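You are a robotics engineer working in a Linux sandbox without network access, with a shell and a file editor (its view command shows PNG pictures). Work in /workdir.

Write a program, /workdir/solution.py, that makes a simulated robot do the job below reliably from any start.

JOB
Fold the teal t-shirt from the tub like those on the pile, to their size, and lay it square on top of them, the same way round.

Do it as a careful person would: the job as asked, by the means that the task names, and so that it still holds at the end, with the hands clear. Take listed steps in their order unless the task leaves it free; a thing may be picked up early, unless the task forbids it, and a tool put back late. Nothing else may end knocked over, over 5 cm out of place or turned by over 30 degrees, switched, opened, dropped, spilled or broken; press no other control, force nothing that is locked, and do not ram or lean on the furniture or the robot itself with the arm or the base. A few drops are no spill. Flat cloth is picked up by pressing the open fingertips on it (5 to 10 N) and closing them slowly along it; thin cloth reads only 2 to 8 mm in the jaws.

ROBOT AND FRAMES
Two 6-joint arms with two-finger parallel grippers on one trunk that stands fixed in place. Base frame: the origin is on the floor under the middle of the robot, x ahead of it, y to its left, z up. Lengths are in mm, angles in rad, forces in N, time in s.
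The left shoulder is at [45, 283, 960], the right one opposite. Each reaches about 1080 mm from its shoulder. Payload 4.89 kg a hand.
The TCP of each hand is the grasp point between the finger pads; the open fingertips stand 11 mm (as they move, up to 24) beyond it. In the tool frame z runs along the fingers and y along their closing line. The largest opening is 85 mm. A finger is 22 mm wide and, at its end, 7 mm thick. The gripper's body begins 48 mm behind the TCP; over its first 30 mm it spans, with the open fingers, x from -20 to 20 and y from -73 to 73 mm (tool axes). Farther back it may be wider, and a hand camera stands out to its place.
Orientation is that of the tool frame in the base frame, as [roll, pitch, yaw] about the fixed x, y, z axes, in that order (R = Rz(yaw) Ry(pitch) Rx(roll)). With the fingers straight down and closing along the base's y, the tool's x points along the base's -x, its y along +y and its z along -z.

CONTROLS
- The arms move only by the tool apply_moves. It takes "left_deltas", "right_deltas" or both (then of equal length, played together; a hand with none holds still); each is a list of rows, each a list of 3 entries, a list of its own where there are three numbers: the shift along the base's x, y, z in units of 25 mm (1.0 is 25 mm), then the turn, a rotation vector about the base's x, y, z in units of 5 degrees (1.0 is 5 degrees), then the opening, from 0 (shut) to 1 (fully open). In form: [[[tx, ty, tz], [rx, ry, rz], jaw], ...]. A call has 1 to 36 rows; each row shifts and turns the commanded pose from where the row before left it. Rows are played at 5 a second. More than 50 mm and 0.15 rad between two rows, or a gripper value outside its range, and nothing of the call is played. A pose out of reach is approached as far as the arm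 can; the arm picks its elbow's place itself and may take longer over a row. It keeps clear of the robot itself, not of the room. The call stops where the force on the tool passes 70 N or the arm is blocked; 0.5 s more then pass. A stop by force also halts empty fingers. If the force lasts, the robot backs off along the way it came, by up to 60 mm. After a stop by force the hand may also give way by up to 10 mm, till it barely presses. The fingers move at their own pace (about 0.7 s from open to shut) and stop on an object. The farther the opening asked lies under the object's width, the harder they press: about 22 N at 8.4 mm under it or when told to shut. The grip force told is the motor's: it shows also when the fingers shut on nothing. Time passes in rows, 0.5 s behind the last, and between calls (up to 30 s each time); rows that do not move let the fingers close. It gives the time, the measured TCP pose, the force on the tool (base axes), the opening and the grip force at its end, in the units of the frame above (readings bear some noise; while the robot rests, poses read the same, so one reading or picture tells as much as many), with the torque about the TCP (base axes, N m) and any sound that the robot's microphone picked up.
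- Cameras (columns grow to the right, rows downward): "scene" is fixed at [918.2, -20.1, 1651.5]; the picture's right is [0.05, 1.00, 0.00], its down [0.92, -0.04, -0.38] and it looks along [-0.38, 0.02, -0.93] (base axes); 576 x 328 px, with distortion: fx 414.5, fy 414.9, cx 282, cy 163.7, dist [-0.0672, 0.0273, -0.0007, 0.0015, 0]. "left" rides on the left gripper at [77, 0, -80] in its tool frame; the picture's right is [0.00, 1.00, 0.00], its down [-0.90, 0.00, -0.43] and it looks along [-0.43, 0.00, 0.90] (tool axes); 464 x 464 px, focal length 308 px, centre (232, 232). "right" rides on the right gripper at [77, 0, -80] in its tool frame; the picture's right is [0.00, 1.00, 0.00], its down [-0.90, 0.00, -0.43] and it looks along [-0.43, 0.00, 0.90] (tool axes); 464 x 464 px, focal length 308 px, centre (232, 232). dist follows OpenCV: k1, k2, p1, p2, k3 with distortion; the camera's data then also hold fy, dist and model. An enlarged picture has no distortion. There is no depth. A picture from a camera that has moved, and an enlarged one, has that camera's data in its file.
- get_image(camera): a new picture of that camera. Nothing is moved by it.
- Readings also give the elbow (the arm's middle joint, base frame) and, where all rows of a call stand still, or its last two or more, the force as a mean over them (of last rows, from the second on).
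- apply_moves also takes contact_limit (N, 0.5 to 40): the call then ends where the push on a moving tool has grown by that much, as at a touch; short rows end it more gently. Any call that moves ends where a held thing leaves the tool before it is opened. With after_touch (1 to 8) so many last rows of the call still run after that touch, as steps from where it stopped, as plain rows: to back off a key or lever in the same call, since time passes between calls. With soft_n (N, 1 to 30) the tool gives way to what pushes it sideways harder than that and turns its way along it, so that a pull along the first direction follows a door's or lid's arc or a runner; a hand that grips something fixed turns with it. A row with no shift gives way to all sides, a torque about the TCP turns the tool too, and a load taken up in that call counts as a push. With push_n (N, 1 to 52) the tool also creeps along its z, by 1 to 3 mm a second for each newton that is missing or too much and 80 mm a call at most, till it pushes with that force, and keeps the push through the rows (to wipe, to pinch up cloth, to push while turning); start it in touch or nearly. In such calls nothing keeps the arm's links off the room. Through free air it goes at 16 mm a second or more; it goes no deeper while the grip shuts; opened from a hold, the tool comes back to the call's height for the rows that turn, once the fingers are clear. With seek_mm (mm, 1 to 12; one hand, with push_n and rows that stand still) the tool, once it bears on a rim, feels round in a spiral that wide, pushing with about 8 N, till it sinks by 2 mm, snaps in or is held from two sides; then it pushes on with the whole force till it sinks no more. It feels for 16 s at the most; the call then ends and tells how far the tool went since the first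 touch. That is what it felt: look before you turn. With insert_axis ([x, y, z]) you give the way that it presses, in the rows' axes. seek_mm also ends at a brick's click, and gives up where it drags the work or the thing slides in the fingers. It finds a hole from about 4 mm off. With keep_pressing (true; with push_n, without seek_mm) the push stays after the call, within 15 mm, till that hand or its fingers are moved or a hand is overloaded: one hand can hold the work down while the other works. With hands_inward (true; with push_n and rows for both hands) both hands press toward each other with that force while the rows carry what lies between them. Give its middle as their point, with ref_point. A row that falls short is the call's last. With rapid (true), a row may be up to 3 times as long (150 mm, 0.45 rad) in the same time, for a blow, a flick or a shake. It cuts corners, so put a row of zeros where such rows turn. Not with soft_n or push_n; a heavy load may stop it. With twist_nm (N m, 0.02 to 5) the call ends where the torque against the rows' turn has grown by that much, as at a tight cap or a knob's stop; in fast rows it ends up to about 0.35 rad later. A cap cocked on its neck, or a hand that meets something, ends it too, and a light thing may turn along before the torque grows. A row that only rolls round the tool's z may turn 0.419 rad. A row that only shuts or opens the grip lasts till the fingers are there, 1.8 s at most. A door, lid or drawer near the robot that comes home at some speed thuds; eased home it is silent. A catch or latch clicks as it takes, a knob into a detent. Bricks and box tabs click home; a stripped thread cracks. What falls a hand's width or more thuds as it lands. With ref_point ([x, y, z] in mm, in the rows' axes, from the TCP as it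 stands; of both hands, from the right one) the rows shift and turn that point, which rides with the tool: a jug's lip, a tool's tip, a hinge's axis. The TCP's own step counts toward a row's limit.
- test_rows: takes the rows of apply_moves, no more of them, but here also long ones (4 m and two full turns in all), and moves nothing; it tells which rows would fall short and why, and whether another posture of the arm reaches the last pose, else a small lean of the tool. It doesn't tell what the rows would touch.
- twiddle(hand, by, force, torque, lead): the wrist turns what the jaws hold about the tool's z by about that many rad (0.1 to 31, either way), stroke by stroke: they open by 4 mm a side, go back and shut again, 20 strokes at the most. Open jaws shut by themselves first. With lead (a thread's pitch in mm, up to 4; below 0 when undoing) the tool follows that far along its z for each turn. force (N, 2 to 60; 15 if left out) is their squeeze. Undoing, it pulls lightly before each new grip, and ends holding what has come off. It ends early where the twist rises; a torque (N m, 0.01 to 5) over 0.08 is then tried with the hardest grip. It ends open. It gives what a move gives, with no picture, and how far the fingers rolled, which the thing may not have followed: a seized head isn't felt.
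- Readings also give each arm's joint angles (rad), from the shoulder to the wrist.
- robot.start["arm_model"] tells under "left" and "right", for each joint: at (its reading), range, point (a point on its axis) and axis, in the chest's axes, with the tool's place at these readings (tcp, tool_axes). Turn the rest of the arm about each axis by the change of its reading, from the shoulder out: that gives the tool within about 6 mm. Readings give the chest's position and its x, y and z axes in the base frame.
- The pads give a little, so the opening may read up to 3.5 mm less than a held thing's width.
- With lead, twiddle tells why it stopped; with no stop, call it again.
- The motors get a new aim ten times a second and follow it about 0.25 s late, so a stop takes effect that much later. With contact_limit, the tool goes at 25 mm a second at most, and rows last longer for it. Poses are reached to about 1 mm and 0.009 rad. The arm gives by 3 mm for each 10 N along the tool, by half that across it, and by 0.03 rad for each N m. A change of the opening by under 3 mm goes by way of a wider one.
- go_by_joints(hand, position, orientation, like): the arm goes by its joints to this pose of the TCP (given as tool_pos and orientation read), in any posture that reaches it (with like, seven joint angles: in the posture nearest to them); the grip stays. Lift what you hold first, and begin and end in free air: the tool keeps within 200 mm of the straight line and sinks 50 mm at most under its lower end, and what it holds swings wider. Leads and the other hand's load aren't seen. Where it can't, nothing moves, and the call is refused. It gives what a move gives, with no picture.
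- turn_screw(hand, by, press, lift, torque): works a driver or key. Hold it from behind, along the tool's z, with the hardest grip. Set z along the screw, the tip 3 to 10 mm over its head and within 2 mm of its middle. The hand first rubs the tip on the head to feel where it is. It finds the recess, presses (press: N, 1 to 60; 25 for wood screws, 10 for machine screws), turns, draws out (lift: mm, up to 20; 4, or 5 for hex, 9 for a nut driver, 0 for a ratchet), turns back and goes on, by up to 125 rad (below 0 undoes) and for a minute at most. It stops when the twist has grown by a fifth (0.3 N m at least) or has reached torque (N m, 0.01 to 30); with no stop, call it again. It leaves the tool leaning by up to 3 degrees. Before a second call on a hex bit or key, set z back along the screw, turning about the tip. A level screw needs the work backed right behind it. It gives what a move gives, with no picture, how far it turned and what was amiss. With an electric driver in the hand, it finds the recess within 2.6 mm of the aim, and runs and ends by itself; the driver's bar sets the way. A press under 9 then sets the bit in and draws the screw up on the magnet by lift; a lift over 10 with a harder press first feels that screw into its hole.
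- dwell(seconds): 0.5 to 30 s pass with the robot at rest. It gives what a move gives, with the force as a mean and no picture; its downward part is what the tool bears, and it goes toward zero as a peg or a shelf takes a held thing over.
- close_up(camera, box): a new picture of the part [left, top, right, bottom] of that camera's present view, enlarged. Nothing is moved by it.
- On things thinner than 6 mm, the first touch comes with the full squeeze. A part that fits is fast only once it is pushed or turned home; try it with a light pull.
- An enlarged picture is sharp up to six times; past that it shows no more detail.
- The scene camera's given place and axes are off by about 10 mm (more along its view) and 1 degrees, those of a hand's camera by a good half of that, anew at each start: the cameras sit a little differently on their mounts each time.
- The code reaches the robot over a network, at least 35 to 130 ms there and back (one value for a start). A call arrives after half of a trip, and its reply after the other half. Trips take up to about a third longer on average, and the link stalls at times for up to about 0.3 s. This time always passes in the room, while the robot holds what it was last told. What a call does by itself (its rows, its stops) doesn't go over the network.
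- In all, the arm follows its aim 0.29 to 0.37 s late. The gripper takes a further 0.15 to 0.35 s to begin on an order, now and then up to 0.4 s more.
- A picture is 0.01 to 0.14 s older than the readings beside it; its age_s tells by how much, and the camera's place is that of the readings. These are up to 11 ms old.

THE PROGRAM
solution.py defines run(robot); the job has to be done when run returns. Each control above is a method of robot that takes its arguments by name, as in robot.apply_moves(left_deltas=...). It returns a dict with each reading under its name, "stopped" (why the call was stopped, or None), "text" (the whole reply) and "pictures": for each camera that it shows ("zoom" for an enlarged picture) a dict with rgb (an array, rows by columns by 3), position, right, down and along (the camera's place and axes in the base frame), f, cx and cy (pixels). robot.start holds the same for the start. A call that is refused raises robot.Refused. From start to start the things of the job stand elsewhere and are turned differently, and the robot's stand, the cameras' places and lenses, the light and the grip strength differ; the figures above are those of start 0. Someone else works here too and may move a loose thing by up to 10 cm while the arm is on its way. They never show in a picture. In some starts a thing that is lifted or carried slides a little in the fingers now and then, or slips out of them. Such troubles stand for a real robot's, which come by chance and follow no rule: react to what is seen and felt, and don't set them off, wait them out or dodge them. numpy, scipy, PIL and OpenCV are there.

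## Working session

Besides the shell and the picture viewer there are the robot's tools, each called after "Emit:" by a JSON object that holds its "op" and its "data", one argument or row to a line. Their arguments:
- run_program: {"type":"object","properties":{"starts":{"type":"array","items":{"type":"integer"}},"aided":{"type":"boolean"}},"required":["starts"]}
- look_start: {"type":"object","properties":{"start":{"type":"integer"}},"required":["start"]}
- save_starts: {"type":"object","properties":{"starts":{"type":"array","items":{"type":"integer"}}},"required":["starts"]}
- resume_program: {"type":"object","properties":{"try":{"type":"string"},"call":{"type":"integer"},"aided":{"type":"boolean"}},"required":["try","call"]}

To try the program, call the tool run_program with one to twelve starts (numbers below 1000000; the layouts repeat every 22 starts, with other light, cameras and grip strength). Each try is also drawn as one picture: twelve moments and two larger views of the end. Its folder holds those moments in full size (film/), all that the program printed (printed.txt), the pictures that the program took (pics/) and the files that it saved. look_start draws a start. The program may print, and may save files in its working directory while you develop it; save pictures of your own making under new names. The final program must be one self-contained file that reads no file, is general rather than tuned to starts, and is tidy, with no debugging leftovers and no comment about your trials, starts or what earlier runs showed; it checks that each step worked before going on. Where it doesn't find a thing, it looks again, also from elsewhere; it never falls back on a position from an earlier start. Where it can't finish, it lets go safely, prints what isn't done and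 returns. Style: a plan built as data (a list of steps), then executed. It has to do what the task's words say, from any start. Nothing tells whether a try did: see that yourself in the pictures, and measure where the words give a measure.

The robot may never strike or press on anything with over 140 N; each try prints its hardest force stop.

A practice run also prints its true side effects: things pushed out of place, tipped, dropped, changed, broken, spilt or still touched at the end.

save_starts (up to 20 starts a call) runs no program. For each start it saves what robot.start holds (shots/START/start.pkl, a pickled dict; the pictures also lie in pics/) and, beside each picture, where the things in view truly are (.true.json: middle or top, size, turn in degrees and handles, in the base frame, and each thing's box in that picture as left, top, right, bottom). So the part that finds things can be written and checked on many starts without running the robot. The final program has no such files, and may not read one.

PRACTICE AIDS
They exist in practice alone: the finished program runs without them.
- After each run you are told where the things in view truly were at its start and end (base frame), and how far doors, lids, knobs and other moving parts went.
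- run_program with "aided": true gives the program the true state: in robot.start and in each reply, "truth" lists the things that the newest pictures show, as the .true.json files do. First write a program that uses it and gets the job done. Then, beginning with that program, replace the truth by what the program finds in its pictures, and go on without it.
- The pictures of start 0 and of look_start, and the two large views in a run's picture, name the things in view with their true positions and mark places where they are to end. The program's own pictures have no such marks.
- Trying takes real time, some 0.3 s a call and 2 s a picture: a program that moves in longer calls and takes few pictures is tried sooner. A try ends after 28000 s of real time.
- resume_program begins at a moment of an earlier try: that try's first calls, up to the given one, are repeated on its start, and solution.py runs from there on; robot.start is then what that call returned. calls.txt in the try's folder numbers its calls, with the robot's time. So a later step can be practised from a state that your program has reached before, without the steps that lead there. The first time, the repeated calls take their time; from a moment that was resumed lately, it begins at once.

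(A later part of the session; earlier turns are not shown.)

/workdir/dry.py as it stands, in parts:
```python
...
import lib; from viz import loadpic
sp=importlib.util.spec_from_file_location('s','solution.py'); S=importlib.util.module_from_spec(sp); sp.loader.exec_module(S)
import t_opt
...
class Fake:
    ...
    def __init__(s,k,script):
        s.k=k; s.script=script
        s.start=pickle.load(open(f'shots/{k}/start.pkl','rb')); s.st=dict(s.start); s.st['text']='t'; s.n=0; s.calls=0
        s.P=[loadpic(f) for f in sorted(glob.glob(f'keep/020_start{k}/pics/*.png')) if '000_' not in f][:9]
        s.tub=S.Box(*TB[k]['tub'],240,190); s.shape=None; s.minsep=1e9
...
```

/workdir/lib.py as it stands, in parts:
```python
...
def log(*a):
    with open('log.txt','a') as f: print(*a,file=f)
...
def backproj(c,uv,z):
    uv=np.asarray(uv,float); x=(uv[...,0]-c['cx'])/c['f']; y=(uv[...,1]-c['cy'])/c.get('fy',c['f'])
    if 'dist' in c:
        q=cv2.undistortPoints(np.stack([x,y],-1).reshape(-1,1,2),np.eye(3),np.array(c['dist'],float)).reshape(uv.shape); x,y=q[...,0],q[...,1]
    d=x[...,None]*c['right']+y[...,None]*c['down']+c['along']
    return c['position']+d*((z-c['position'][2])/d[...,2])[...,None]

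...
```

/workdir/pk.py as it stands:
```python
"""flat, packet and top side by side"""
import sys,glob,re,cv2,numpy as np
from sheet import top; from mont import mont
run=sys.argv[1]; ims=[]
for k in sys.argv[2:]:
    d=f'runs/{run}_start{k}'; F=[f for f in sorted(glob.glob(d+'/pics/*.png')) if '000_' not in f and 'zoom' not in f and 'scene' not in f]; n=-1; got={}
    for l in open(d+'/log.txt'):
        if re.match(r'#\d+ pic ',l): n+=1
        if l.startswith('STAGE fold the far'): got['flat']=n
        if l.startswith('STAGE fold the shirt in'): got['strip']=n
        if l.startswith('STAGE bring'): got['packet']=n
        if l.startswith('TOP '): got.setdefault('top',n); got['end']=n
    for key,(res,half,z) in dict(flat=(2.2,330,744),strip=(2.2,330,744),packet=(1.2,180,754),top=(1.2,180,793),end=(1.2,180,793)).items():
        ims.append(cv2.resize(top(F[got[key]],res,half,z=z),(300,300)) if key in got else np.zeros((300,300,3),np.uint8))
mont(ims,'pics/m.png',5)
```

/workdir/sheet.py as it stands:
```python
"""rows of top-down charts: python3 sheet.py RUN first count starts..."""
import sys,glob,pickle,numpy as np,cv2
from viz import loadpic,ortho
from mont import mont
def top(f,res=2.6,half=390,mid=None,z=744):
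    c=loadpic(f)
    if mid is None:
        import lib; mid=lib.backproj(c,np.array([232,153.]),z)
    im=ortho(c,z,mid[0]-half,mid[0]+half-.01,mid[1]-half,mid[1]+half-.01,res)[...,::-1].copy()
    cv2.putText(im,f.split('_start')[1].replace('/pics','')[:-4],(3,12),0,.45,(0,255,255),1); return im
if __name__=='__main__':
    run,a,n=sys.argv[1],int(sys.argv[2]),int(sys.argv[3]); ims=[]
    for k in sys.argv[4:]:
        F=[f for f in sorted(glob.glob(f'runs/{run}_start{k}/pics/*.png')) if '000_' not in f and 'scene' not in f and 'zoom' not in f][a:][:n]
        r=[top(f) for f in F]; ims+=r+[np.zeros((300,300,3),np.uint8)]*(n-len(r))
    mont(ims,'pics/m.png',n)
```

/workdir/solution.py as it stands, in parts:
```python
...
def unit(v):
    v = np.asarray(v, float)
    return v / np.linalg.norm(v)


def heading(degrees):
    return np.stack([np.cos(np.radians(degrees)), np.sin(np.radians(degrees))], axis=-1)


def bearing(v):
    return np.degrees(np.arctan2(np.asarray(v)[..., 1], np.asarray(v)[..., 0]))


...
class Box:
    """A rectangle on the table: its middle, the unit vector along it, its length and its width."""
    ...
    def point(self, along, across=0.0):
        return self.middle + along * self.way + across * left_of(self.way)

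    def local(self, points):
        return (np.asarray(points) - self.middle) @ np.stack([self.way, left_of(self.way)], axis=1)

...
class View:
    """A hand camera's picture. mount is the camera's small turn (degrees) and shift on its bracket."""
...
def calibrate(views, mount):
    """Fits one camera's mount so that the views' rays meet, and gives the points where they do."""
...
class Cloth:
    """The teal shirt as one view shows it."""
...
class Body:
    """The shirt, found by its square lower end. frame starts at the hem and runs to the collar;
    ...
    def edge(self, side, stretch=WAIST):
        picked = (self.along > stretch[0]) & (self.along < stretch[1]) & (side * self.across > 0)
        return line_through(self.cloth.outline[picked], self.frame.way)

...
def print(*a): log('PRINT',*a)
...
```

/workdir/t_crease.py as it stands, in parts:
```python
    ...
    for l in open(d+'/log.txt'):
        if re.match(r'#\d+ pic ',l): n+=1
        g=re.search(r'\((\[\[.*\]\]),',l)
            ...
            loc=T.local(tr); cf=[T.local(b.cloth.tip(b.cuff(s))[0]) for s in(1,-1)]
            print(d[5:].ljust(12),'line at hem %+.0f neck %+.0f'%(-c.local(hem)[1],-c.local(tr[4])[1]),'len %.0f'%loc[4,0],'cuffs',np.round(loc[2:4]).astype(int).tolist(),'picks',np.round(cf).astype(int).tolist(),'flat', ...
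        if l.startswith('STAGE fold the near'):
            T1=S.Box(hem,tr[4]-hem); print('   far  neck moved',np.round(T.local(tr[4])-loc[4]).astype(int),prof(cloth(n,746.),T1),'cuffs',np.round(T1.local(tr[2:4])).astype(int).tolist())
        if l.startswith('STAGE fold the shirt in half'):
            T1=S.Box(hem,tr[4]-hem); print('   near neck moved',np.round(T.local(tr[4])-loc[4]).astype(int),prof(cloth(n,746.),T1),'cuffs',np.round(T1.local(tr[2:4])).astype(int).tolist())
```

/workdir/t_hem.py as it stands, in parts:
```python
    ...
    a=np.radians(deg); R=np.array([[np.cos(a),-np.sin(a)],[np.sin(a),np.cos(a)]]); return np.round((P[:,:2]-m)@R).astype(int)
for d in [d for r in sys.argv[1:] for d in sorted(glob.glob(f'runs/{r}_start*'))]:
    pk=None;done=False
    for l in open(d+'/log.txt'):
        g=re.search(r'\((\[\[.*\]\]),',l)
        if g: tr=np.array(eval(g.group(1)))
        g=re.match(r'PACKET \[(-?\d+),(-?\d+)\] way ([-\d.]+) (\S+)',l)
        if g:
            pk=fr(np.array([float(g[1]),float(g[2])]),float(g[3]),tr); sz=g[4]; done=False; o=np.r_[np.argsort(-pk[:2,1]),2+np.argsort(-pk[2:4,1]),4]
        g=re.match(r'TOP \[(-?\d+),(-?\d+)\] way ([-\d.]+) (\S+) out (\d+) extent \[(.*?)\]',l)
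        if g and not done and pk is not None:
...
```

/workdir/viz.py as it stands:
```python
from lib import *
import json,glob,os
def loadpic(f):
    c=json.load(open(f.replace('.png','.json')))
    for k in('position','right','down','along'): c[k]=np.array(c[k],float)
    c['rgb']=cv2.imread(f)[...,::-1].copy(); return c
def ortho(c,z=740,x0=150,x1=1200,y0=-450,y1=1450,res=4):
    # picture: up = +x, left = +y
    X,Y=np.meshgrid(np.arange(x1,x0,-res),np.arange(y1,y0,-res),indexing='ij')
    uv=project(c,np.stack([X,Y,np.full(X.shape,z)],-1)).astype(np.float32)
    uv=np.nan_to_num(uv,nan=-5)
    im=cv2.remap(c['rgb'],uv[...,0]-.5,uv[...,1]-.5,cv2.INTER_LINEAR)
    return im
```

```bash
cd /workdir; python3 summ.py 025 0 1 2 3 4 5 6 7 8 9 10 11 2>&1 | cut -c1-170 | grep -v "lies folded"
```

```text
== 0 strokes 1
   fill 1.00 [365,252] way -9.0 366x351 A 133 blunt [22, 7] stray [2, 1] slv [99, 91] print 0 sh [350, 364]
   fill 1.00 [615,-22] way 99.0 465x347 A 168 blunt [11, 12] stray [2, 2] slv [86, 108] print 0 sh [438, 436]
   fill 1.00 [615,-22] way 99.0 465x347 A 168 blunt [11, 10] stray [2, 2] slv [84, 108] print 0 sh [438, 436]
   PROFILE 1 15:-72/80 60:-94/89 120:-98/94 180:-95/96 240:-93/95 300:-93/91 360:-94/87 410:-92/88
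   PACKET [571,212] way 97.6 224x183 out 13 extent [239. 191.] -100:-96/92 -70:-96/92 -35:-91/91 0:-94/93 35:-94/91 70:-88/93 100:-87/89
   TOP [437,480] way -18.8 234x207 out 24 extent [247. 236.] local [ 0. -0.] print 1356 [-33.   2.]  true off -8,1 turn -4.8
   TOP [474,838] way 3.4 238x208 out 21 extent [252. 235.] local [-1.  1.] print 1377 [-32.   0.]  true off -7,3 turn -4.6
== 1 strokes 2
   fill 1.00 [349,168] way -3.0 368x348 A 137 blunt [8, 9] stray [2, 2] slv [102, 95] print 0 sh [365, 361]
   fill 0.99 [596,-89] way 93.0 468x335 A 165 blunt [25, 15] stray [1, 1] slv [105, 67] print 0 sh [446, 444]
   fill 0.99 [590,-87] way 90.0 468x337 A 166 blunt [22, 16] stray [1, 1] slv [115, 52] print 0 sh [446, 442]
   PROFILE 1 15:-90/50 60:-98/58 120:-104/63 180:-107/65 240:-111/65 300:-113/65 360:-117/65 410:-121/64
   PACKET [610,184] way 89.4 237x184 out 11 extent [250. 192.] -100:-95/97 -70:-95/93 -35:-94/92 0:-92/92 35:-92/91 70:-91/91 100:-91/91
   TOP [429,461] way -27.9 248x203 out 8 extent [257. 216.] local [-0.  0.] print 1470 [-27.  -8.]  
   TOP [484,843] way 28.7 249x204 out 8 extent [259. 215.] local [0. 0.] print 1489 [-26.  -9.]  true off -10,-2 turn -2.3
== 2 strokes 1
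   fill 1.00 [413,189] way -9.0 325x347 A 116 blunt [15, 7] stray [2, 1] slv [89, 86] print 195 sh [322, 323]
   fill 1.00 [576,-72] way 90.0 452x332 A 158 blunt [12, 16] stray [1, 2] slv [96, 66] print 0 sh [426, 432]
   fill 1.01 [582,-76] way 90.0 468x336 A 162 blunt [9, 10] stray [1, 0] slv [98, 58] print 0 sh [446, 444]
   PROFILE 1 15:-98/80 60:-98/92 120:-100/96 180:-103/93 240:-105/87 300:-108/78 360:-110/74 410:-111/73
   PACKET [593,205] way 87.4 215x195 out 13 extent [230. 205.] -100:-99/97 -70:-102/102 -35:-98/98 0:-97/98 35:-93/97 70:-95/97 100:-98/92
   TOP [442,456] way 1.1 229x198 out 9 extent [238. 211.] local [0. 0.] print 1452 [-28.  -3.]  true off -1,0 turn 1.1
   TOP [424,758] way -10.8 231x200 out 7 extent [238. 211.] local [0. 2.] print 1370 [-25.  -3.]  true off -0,2 turn 0.2
== 3 strokes 2
   fill 0.65 [559,-52] way 33.0 371x304 A 53 blunt [55, 36] stray [133, 9] slv [105, -173] print 461 sh [246, 103]
   fill 1.00 [590,-73] way 90.0 420x320 A 135 blunt [6, 14] stray [2, 3] slv [80, 40] print 1039 sh [394, 392]
   fill 0.99 [608,-130] way 93.0 420x308 A 140 blunt [25, 17] stray [3, 2] slv [126, 57] print 0 sh [407, 395]
   fill 0.99 [605,-131] way 93.0 435x315 A 144 blunt [17, 30] stray [4, 3] slv [114, 62] print 0 sh [410, 398]
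   fill 1.01 [598,-113] way 90.0 448x312 A 150 blunt [4, 16] stray [2, 2] slv [118, 54] print 0 sh [432, 412]
   PROFILE 1 15:-75/41 60:-89/70 120:-93/95 180:-96/101 240:-98/100 300:-98/102 360:-101/102 410:-101/95
   PACKET [584,150] way 90.1 218x208 out 18 extent [238. 216.] -100:-98/108 -70:-104/108 -35:-104/110 0:-106/106 35:-106/100 70:-104/96 100:-90/80
   TOP [438,416] way -11.9 241x220 out 11 extent [263. 235.] local [-1.  0.] print 1544 [-38.  23.]  true off -5,1 turn 2.1
   TOP [453,776] way 24.5 242x219 out 12 extent [265. 236.] local [-1. -0.] print 1371 [-32.  19.]  true off -4,2 turn 1.5
== 4 strokes 1
   fill 1.00 [363,293] way -6.0 352x348 A 128 blunt [7, 8] stray [1, 1] slv [88, 97] print 12 sh [345, 350]
   fill 0.99 [609,34] way 96.0 452x339 A 159 blunt [12, 22] stray [1, 2] slv [89, 68] print 0 sh [432, 426]
   fill 0.99 [609,34] way 96.0 460x338 A 162 blunt [11, 19] stray [1, 2] slv [88, 68] print 0 sh [438, 436]
   PROFILE 1 15:-67/64 60:-67/74 120:-79/78 180:-88/79 240:-96/81 300:-104/77 360:-114/76 410:-121/73
   PACKET [585,210] way 90.2 228x188 out 12 extent [242. 190.] -100:-96/92 -70:-94/92 -35:-92/92 0:-94/94 35:-94/94 70:-96/94 100:-94/94
   TOP [432,481] way -19.3 240x205 out 16 extent [250. 226.] local [ 0. -0.] print 1593 [-30.  -0.]  true off -4,-6 turn -3.3
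   TOP [454,858] way 29.8 241x207 out 15 extent [249. 226.] local [-0. -0.] print 1578 [-28.  -3.]  true off -3,-4 turn -3.2
== 5 strokes 2
   fill 1.00 [368,364] way -3.0 357x348 A 132 blunt [9, 8] stray [1, 1] slv [104, 92] print 4 sh [353, 351]
   fill 1.00 [616,133] way 96.0 453x344 A 162 blunt [10, 26] stray [2, 2] slv [90, 87] print 0 sh [431, 433]
   fill 1.01 [614,134] way 96.0 479x341 A 173 blunt [10, 14] stray [1, 1] slv [88, 97] print 0 sh [456, 454]
   PROFILE 1 15:-80/75 60:-86/81 120:-91/86 180:-95/90 240:-92/91 300:-92/90 360:-91/84 410:-94/93
   PACKET [596,217] way 98.6 222x190 out 12 extent [236. 196.] -100:-97/98 -70:-97/95 -35:-95/96 0:-96/95 35:-97/95 70:-92/96 100:-88/94
   TOP [440,468] way -22.0 230x204 out 20 extent [246. 226.] local [-0. -2.] print 1136 [-30.  -0.]  true off -7,-10 turn -7.0
   TOP [511,953] way -11.9 234x201 out 21 extent [250. 227.] local [-0. -2.] print 1079 [-27.   5.]  true off -6,-11 turn -5.9
== 6 strokes 1
   fill 1.00 [345,208] way -3.0 369x349 A 134 blunt [8, 7] stray [1, 2] slv [99, 90] print 8 sh [359, 355]
   fill 1.00 [602,-24] way 96.0 443x346 A 156 blunt [6, 21] stray [1, 3] slv [90, 65] print 0 sh [412, 420]
   fill 1.00 [601,-24] way 96.0 460x345 A 160 blunt [5, 20] stray [1, 3] slv [89, 61] print 0 sh [427, 437]
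   PROFILE 1 15:-74/88 60:-71/94 120:-84/95 180:-94/95 240:-103/88 300:-108/73 360:-114/75 410:-116/77
   PACKET [594,215] way 84.8 225x189 out 17 extent [244. 196.] -100:-93/99 -70:-95/96 -35:-94/95 0:-97/92 35:-96/94 70:-95/95 100:-92/95
   TOP [441,488] way -10.2 242x204 out 8 extent [254. 217.] local [-0. -0.] print 1528 [-22.  -1.]  true off -2,3 turn 3.8
   TOP [387,816] way 11.1 242x203 out 9 extent [250. 217.] local [0. 5.] print 1448 [-20.  -2.]  true off 0,7 turn 2.1
== 7 strokes 2
   fill 1.00 [468,425] way 3.0 363x345 A 125 blunt [11, 13] stray [1, 2] slv [101, 82] print 34 sh [350, 332]
   fill 1.00 [692,247] way 93.0 445x344 A 155 blunt [8, 19] stray [1, 2] slv [98, 57] print 0 sh [422, 419]
   fill 1.00 [690,247] way 93.0 478x339 A 169 blunt [6, 13] stray [1, 1] slv [95, 84] print 0 sh [456, 452]
   PROFILE 1 15:-87/57 60:-85/69 120:-93/77 180:-95/85 240:-98/89 300:-98/93 360:-100/94 410:-100/95
   PACKET [676,298] way 94.7 225x198 out 9 extent [237. 207.] -100:-104/92 -70:-103/96 -35:-100/98 0:-98/100 35:-97/100 70:-98/101 100:-96/99
   TOP [501,543] way -21.6 237x225 out 19 extent [255. 246.] local [  0. -15.] print 1533 [-29. -13.]  true off 0,-1 turn -7.6
   GATE the folded shirt has not the pile' [-0.4  -0.91  0.65  1.02  0.8 ] REFUSE
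   PRINT Could not lay the shirt on the pile: the folded shirt has not the pile's size and shape x 1
== 8 strokes 1
   fill 0.82 [431,525] way -12.0 359x361 A 113 blunt [102, 10] stray [16, 25] slv [73, 105] print 1346 sh [279, 329]
   fill 1.00 [410,496] way -9.0 358x344 A 128 blunt [11, 7] stray [1, 1] slv [98, 80] print 10 sh [345, 355]
   fill 1.00 [631,219] way 93.0 459x337 A 162 blunt [10, 15] stray [1, 2] slv [101, 62] print 0 sh [434, 438]
   fill 1.00 [631,220] way 93.0 467x338 A 164 blunt [10, 15] stray [1, 3] slv [101, 61] print 0 sh [440, 442]
   PROFILE 1 15:-88/62 60:-89/70 120:-102/77 180:-101/82 240:-100/85 300:-101/86 360:-108/85 410:-114/82
   PACKET [623,296] way 88.0 222x199 out 11 extent [239. 212.] -100:-104/96 -70:-107/97 -35:-110/100 0:-99/100 35:-98/101 70:-94/100 100:-91/93
   TOP [436,545] way -19.5 236x212 out 7 extent [242. 224.] local [-0.  0.] print 1447 [-29. -16.]  true off -8,-10 turn -5.5
   TOP [439,1139] way -8.5 237x213 out 7 extent [242. 228.] local [0. 0.] print 1484 [-27.  -8.]  true off -6,-7 turn -5.5
== 9 strokes 2
   fill 0.99 [477,406] way -9.0 343x344 A 122 blunt [25, 7] stray [2, 2] slv [89, 100] print 34 sh [335, 339]
   fill 1.00 [692,132] way 96.0 447x343 A 161 blunt [8, 17] stray [1, 3] slv [96, 94] print 0 sh [419, 423]
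   fill 1.01 [690,133] way 96.0 479x339 A 172 blunt [8, 7] stray [1, 2] slv [97, 96] print 0 sh [455, 453]
   PROFILE 1 15:-84/77 60:-86/85 120:-89/91 180:-94/96 240:-96/99 300:-97/98 360:-100/100 410:-101/94
   PACKET [689,207] way 90.7 236x198 out 12 extent [249. 202.] -100:-100/100 -70:-98/100 -35:-99/100 0:-99/99 35:-101/99 70:-100/98 100:-100/94
   TOP [487,450] way -14.2 245x203 out 10 extent [264. 217.] local [-0.  0.] print 1614 [-30.  10.]  true off -4,-1 turn 0.8
   TOP [549,1034] way 10.6 244x206 out 12 extent [262. 216.] local [2. 7.] print 1678 [-27.  11.]  true off -2,4 turn -0.4
== 10 strokes 1
   fill 1.00 [382,323] way -12.0 362x348 A 127 blunt [12, 8] stray [1, 1] slv [93, 96] print 7 sh [335, 352]
   fill 1.01 [586,8] way 93.0 452x332 A 157 blunt [11, 18] stray [1, 2] slv [94, 64] print 8 sh [417, 433]
   fill 1.01 [586,8] way 93.0 456x333 A 159 blunt [11, 18] stray [1, 2] slv [94, 64] print 2 sh [419, 435]
   PROFILE 1 15:-104/82 60:-103/93 120:-104/98 180:-107/97 240:-104/90 300:-103/79 360:-100/88 410:-97/91
   PACKET [592,219] way 90.1 224x196 out 12 extent [236. 214.] -100:-104/110 -70:-104/106 -35:-102/102 0:-98/98 35:-96/98 70:-94/98 100:-86/96
   TOP [436,483] way -12.1 236x210 out 9 extent [248. 223.] local [ 0. -0.] print 1331 [-28. -11.]  true off -6,-1 turn 1.9
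   TOP [476,939] way 17.8 240x211 out 8 extent [249. 223.] local [-0. -0.] print 1302 [-27. -11.]  true off -5,1 turn 0.8
== 11 strokes 2
   fill 0.59 [522,96] way 21.0 331x306 A 49 blunt [130, 84] stray [109, 58] slv [152, -89] print 0 sh [253, 156]
   fill 0.92 [522,75] way 33.0 401x325 A 87 blunt [21, 8] stray [23, 35] slv [80, -101] print 0 sh [319, 179]
   fill 1.00 [582,60] way 96.0 464x334 A 161 blunt [7, 9] stray [8, 2] slv [94, 64] print 1256 sh [434, 444]
   fill 0.97 [632,-2] way 99.0 457x332 A 157 blunt [40, 26] stray [10, 3] slv [138, -1] print 27 sh [438, 421]
   PRINT Could not lay the shirt flat: the shirt will not lie flat x 1
```

```bash
cd /workdir; python3 - <<'EOF'
s=open('pk.py').read()
s=s.replace("        if l.startswith('STAGE fold the far')","        if l.startswith('STAGE smooth'): got['pre']=n\n        if l.startswith('STAGE fold the far')")
s=s.replace("dict(flat=(2.2,330,744)","dict(pre=(2.2,330,744),flat=(2.2,330,744)").replace(",top=(1.2,180,793),end",",end")
open('pk.py','w').write(s)
EOF
python3 pk.py 025 0 2 4 6 8 10; cp pics/m.png pics/m1.png; python3 pk.py 025 1 3 5 7 9 11; cp pics/m.png pics/m2.png
```

```text
(no output)
```

View /workdir/pics/m1.png

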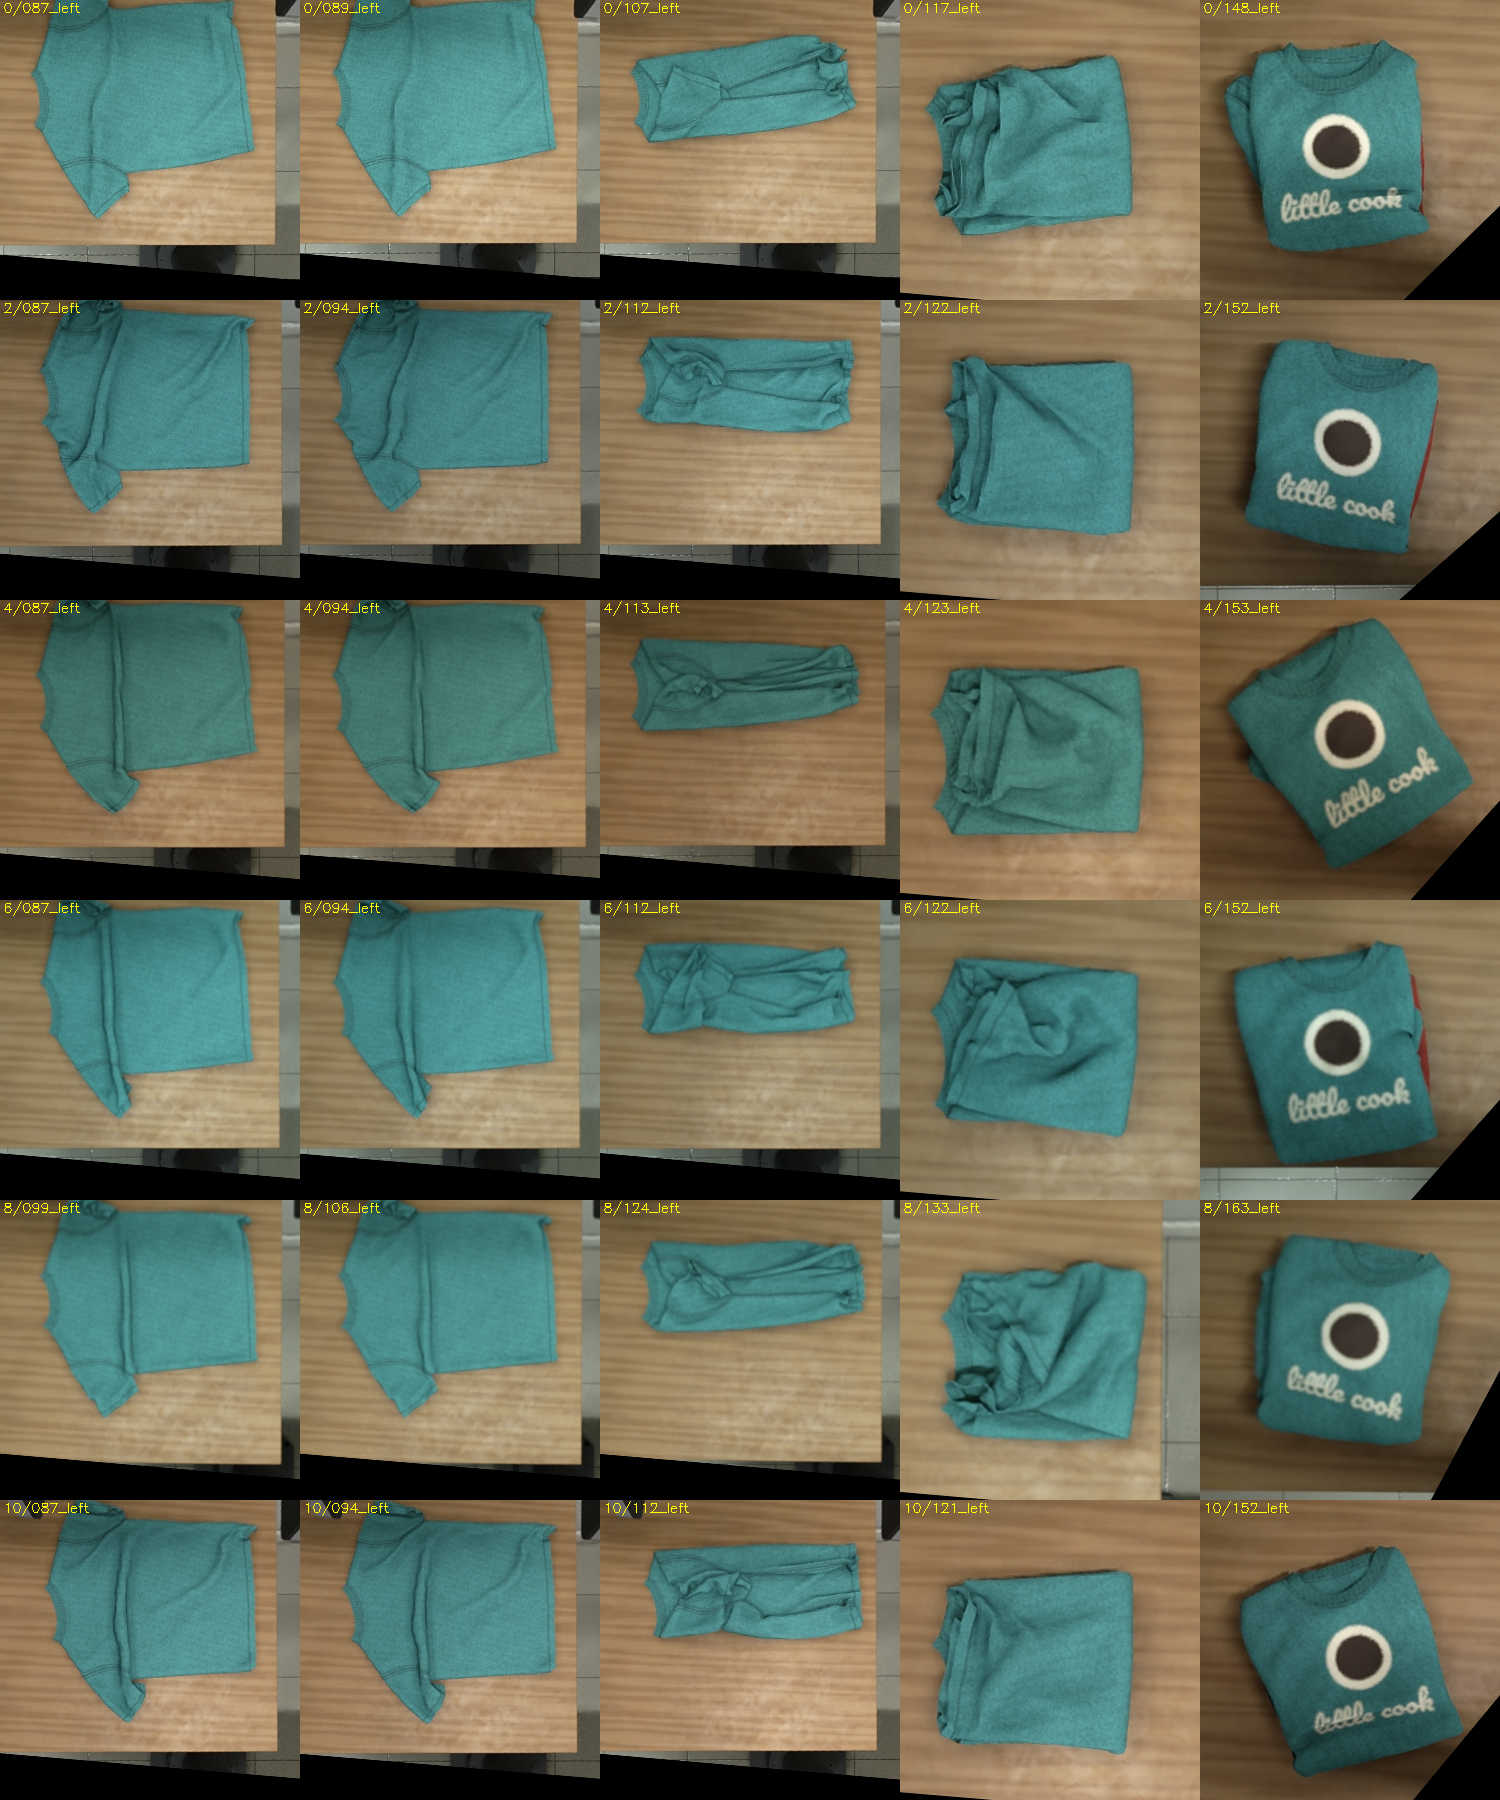

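View /workdir/pics/m2.png

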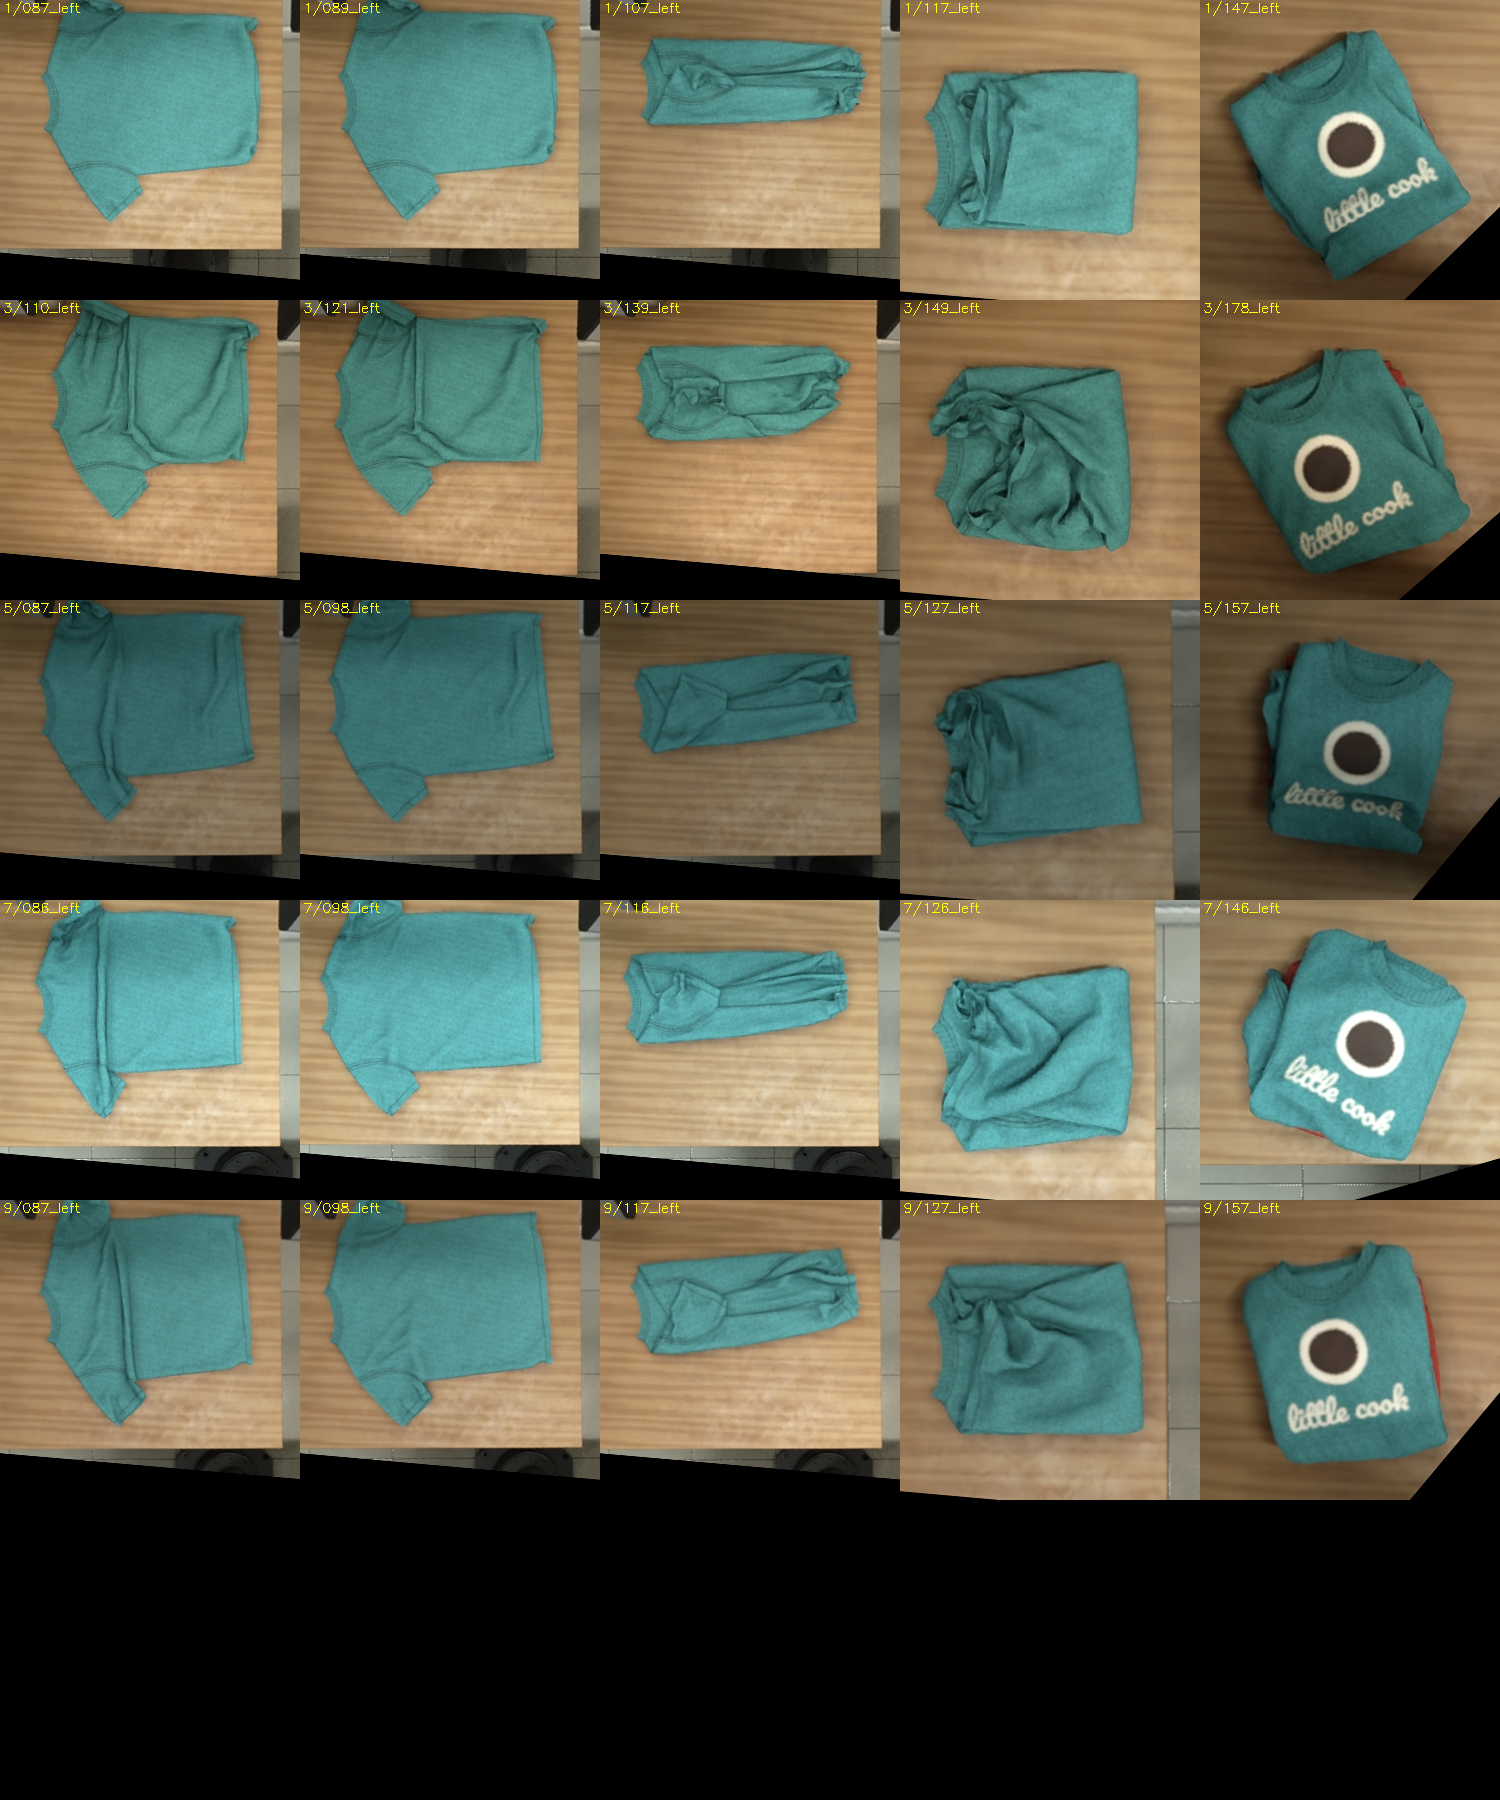

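```bash
cd /workdir; cat > t_half.py <<'EOF'
"""the half fold, in the frame of the hands' last places"""
import sys,glob,re,importlib.util,numpy as np
from viz import loadpic
import lib
sp=importlib.util.spec_from_file_location('s','solution.py'); S=importlib.util.module_from_spec(sp); sp.loader.exec_module(S); S.log=lambda *a:None
def mids(c,line,at):
    al,ac=line.local(c.outline).T
    return ' '.join(f"{(ac[abs(al-a)<4].min()+ac[abs(al-a)<4].max())/2:+3.0f}:{np.ptp(ac[abs(al-a)<4]):3.0f}" if (abs(al-a)<4).any() else '   -   ' for a in at)
for d in [d for r in sys.argv[1:] for d in sorted(glob.glob(f'runs/{r}_start*'))]:
    F=[f for f in sorted(glob.glob(d+'/pics/*.png')) if '000_' not in f and 'zoom' not in f and 'scene' not in f]; n=-1; tr=None
    views=[S.View(loadpic(f),None) for f in F[:7]]; m=np.zeros(6)
    for v in views: v.mount=m
    S.calibrate(views,m)
    def cloth(n,z):
        p=loadpic(F[n]); return S.Cloth(S.View(p,m),lib.backproj(p,np.array([232,153.]),z)[:2],z)
    L=open(d+'/log.txt').read().split('\n'); out=None
    for i,l in enumerate(L):
        if re.match(r'#\d+ pic ',l): n+=1
        g=re.search(r'\((\[\[.*\]\]),',l)
        if g: tr=np.array(eval(g.group(1)))[:,:2]
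        if l.startswith('STAGE fold the shirt in half'):
            c=cloth(n,746.); t0=tr; b=S.Body(c,[S.unit(tr[4]-tr[:2].mean(axis=0))]); near,far=[b.edge(s,S.CHEST)[0] for s in(1,-1)]
            st=S.Box((near.middle+far.middle)/2,near.way+far.way); al=st.local(c.outline)[:,0]; st=S.Box(st.point(al.min()),st.way)
            out=f"{d[5:]:12} way {S.bearing(st.way):5.1f} strip {mids(c,st,(20,120,240,330,400))} neck {st.local(tr[4])[1]:+3.0f}"; k=0
        if l.startswith('PACKET') and out and k==0:
            k=1; g=re.match(r'PACKET \[(-?\d+),(-?\d+)\] way ([-\d.]+) (\S+)',l); c=cloth(n,754.); al=st.local(c.outline)[:,0]
            out+=f" | drawn {st.local(t0[4])[0]-st.local(tr[4])[0]:3.0f} neck {st.local(tr[4])[1]:+3.0f} hem {np.sort(st.local(tr[:2])[:,1]).round().astype(int)} pk {mids(c,st,(al.min()+25,al.min()+190))} turn {float(g[3])-S.bearing(st.way):+.1f}"; pk=S.Box((float(g[1]),float(g[2])),S.heading(float(g[3])))
        g=re.match(r'TOP \[(-?\d+),(-?\d+)\] way ([-\d.]+) (\S+) out (\d+) extent \[(.*?)\]',l)
        if g and out and k==1:
            k=2; t=S.Box((float(g[1]),float(g[2])),S.heading(float(g[3]))).local(tr)*[1,-1]
            print(out,'| top',g[6].split()[1],'hem',np.sort(t[:2,1]).round().astype(int),'neck %+.0f'%t[4,1])
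EOF
python3 t_half.py 024 025 2>&1 | cut -c5-220
```

```text
start34  way  88.6 strip -10:128  -3:178  +0:190  +1:196  +0:202 neck  +9 | drawn 220 neck +11 hem [-61  38] pk  +6:204  +2:200 turn -1.5 | top 212. hem [-79  40] neck +21
start35  way  92.6 strip +15: 62  -3:176  +1:206  -0:212  +1:217 neck +27 | drawn  78 neck +24 hem [-79  43] pk  +8:220  +1:212 turn -2.6 | top 240. hem [-96  68] neck +19
start41  way  93.7 strip -24:130  -2:183  +0:195  +0:199  -1:201 neck +16 | drawn  64 neck  +2 hem [-35  62] pk -11:204 -12:200 turn +1.0 | top 224. hem [-63  84] neck +8
start42  way  91.9 strip -11:180  -3:198  -0:196  +1:196  -0:198 neck +12 | drawn  60 neck  +2 hem [-34  46] pk -10:200  -8:200 turn +1.6 | top 228. hem [-68  72] neck +15
start43  way  95.4 strip -14:173  -3:197  -0:205  +1:206  -2:207 neck -11 | drawn 141 neck  -9 hem [-84  38] pk  +5:210  -2:208 turn -1.5 | top 238. hem [-79  82] neck -19
start44  way  94.8 strip  -5:169  -2:185  +0:193  -0:195  -0:199 neck +13 | drawn  74 neck +16 hem [-10  16] pk  -5:199  +4:197 turn +3.2 | top 214. hem [-29  42] neck +12
start45  way  92.2 strip  +1:140  -3:190  -0:194  +0:194  +1:200 neck  +8 | drawn  69 neck +14 hem [-75  32] pk  +3:196  +9:200 turn +0.2 | top 224. hem [-98  63] neck +21
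start47  way  92.6 strip  -7:164  -5:182  +2:186  +2:187  +0:194 neck +18 | drawn  66 neck +18 hem [-55  12] pk  -7:196  +1:192 turn +3.0 | top 218. hem [-67  36] neck +19
start49  way  94.2 strip  +0:175  +5:195  -1:197  -1:189  +3:198 neck +35 | drawn 217 neck  +5 hem [-96  43] pk  -4:213 -17:199 turn -2.7 | top 239. hem [-81 111] neck -10
start51  way  91.3 strip  -4:132  -1:168  -0:194  +1:208  -1:212 neck  -8 | drawn 272 neck +13 hem [-71  42] pk +16:206 +16:208 turn -0.8 | top 221. hem [-100   67] neck -4
start52  way  87.8 strip  +1:136  +4:166  +1:190  -1:200  -1:202 neck +27 | drawn 222 neck +30 hem [-52  52] pk  +4:204  +1:198 turn -4.3 | top 221. hem [-76  73] neck +36
start53  way  95.9 strip  +8:149  +9:187  +1:191  -2:185  +1:193 neck  +8 | drawn 221 neck -36 hem [ 4 39] pk -22:199 -28:199 turn +2.7 | top 238. hem [-34 119] neck -18
start0   way  96.2 strip  +0:137  -7:192  +1:189  +0:184  +1:183 neck  -9 | drawn  98 neck  -1 hem [-35  50] pk  +1:189 +10:181 turn +1.4 | top 236. hem [-111   42] neck +10
start1   way  90.6 strip  -7:110  +0:162  -1:174  +1:180  -0:182 neck +16 | drawn  62 neck +11 hem [-57  82] pk  +1:192  -3:182 turn -1.2 | top 216. hem [-73  95] neck +18
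start10  way  90.4 strip  -8:186  +2:204  +0:198  -4:184  +3:190 neck +36 | drawn 116 neck +36 hem [-28  57] pk  +6:216  +3:194 turn -0.3 | top 223. hem [-67  55] neck +21
start2   way  85.8 strip -18:181  -3:197  -0:193  -2:185  +2:185 neck +20 | drawn  54 neck +24 hem [-31  29] pk  -0:203  +3:197 turn +1.6 | top 211. hem [-66  56] neck +14
start3   way  91.5 strip -50: 40  -4:188  -0:198  +2:202  -1:200 neck  -0 | drawn  59 neck  -6 hem [-27  58] pk +10:214  -3:198 turn -1.4 | top 235. hem [-38  81] neck -18
start4   way  90.4 strip -13:120  -3:152  +0:172  +0:182  -0:190 neck +11 | drawn 160 neck +16 hem [-80  23] pk  +5:190  +5:192 turn -0.2 | top 226. hem [-70  66] neck +7
start5   way  95.0 strip  -1:151  -2:175  -0:186  +0:183  -0:183 neck  -2 | drawn 253 neck  +7 hem [-60  29] pk  -4:195 +10:190 turn +3.6 | top 226. hem [-111   57] neck +12
start6   way  88.8 strip  -4:154  +4:174  +2:188  -3:178  +3:192 neck +30 | drawn  87 neck +15 hem [-92  24] pk  +8:194  -7:190 turn -4.0 | top 217. hem [-105   81] neck +19
start7   way  92.9 strip -11:130  -1:164  +2:186  +1:191  +1:197 neck  +6 | drawn 291 neck +22 hem [-85  48] pk  +6:201 +15:202 turn +1.8 | top 246. hem [-134   49] neck +44
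start8   way  91.7 strip -12:146  -7:174  -1:184  +2:186  -2:192 neck  +8 | drawn 262 neck +15 hem [-78  37] pk  +8:202  +6:194 turn -3.7 | top 224. hem [-97  48] neck +30
start9   way  95.8 strip  +0:133  -1:175  +0:193  +0:195  -0:201 neck  +0 | drawn 256 neck -21 hem [-93  30] pk  +2:201 -15:201 turn -5.1 | top 217. hem [-108   67] neck +1
```

```bash
cd /workdir; ls; ls src; wc -l src/*.py; cat src/mk.sh 2>/dev/null || cat mk.sh
```

```text
dry.py
e1.py
e2.py
fake.py
films.py
flat.py
gap.py
guard_m.pkl
keep
lib.py
lib2.py
log.txt
mk.sh
mont.py
pics
pk.py
runs
sheet.py
shots
sol_011.py
solution.py
src
src_011
src_015
src_018
src_019
src_021
src_024
start0
summ.py
t_appr.py
t_cal.py
t_cls.py
t_crease.py
t_guard.py
t_guard2.py
t_half.py
t_hem.py
t_line.py
t_map.py
t_opt.py
t_top.py
tb.pkl
viz.py
zs.py
a_arms.py
b_sight.py
c_table.py
d_cloth.py
dev.py
e_job.py
f_plan.py
x_fold.py
x_guard.py
x_look.py
x_main.py
x_push.py
x_survey.py
x_unfold.py
  272 src/a_arms.py
  137 src/b_sight.py
  117 src/c_table.py
  134 src/d_cloth.py
   33 src/dev.py
  581 src/e_job.py
   52 src/f_plan.py
  113 src/x_fold.py
   20 src/x_guard.py
    6 src/x_look.py
   70 src/x_main.py
   13 src/x_push.py
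   35 src/x_survey.py
   69 src/x_unfold.py
 1652 total
#!/bin/bash
cd /workdir/src; cat "$@" > ../solution.py
```

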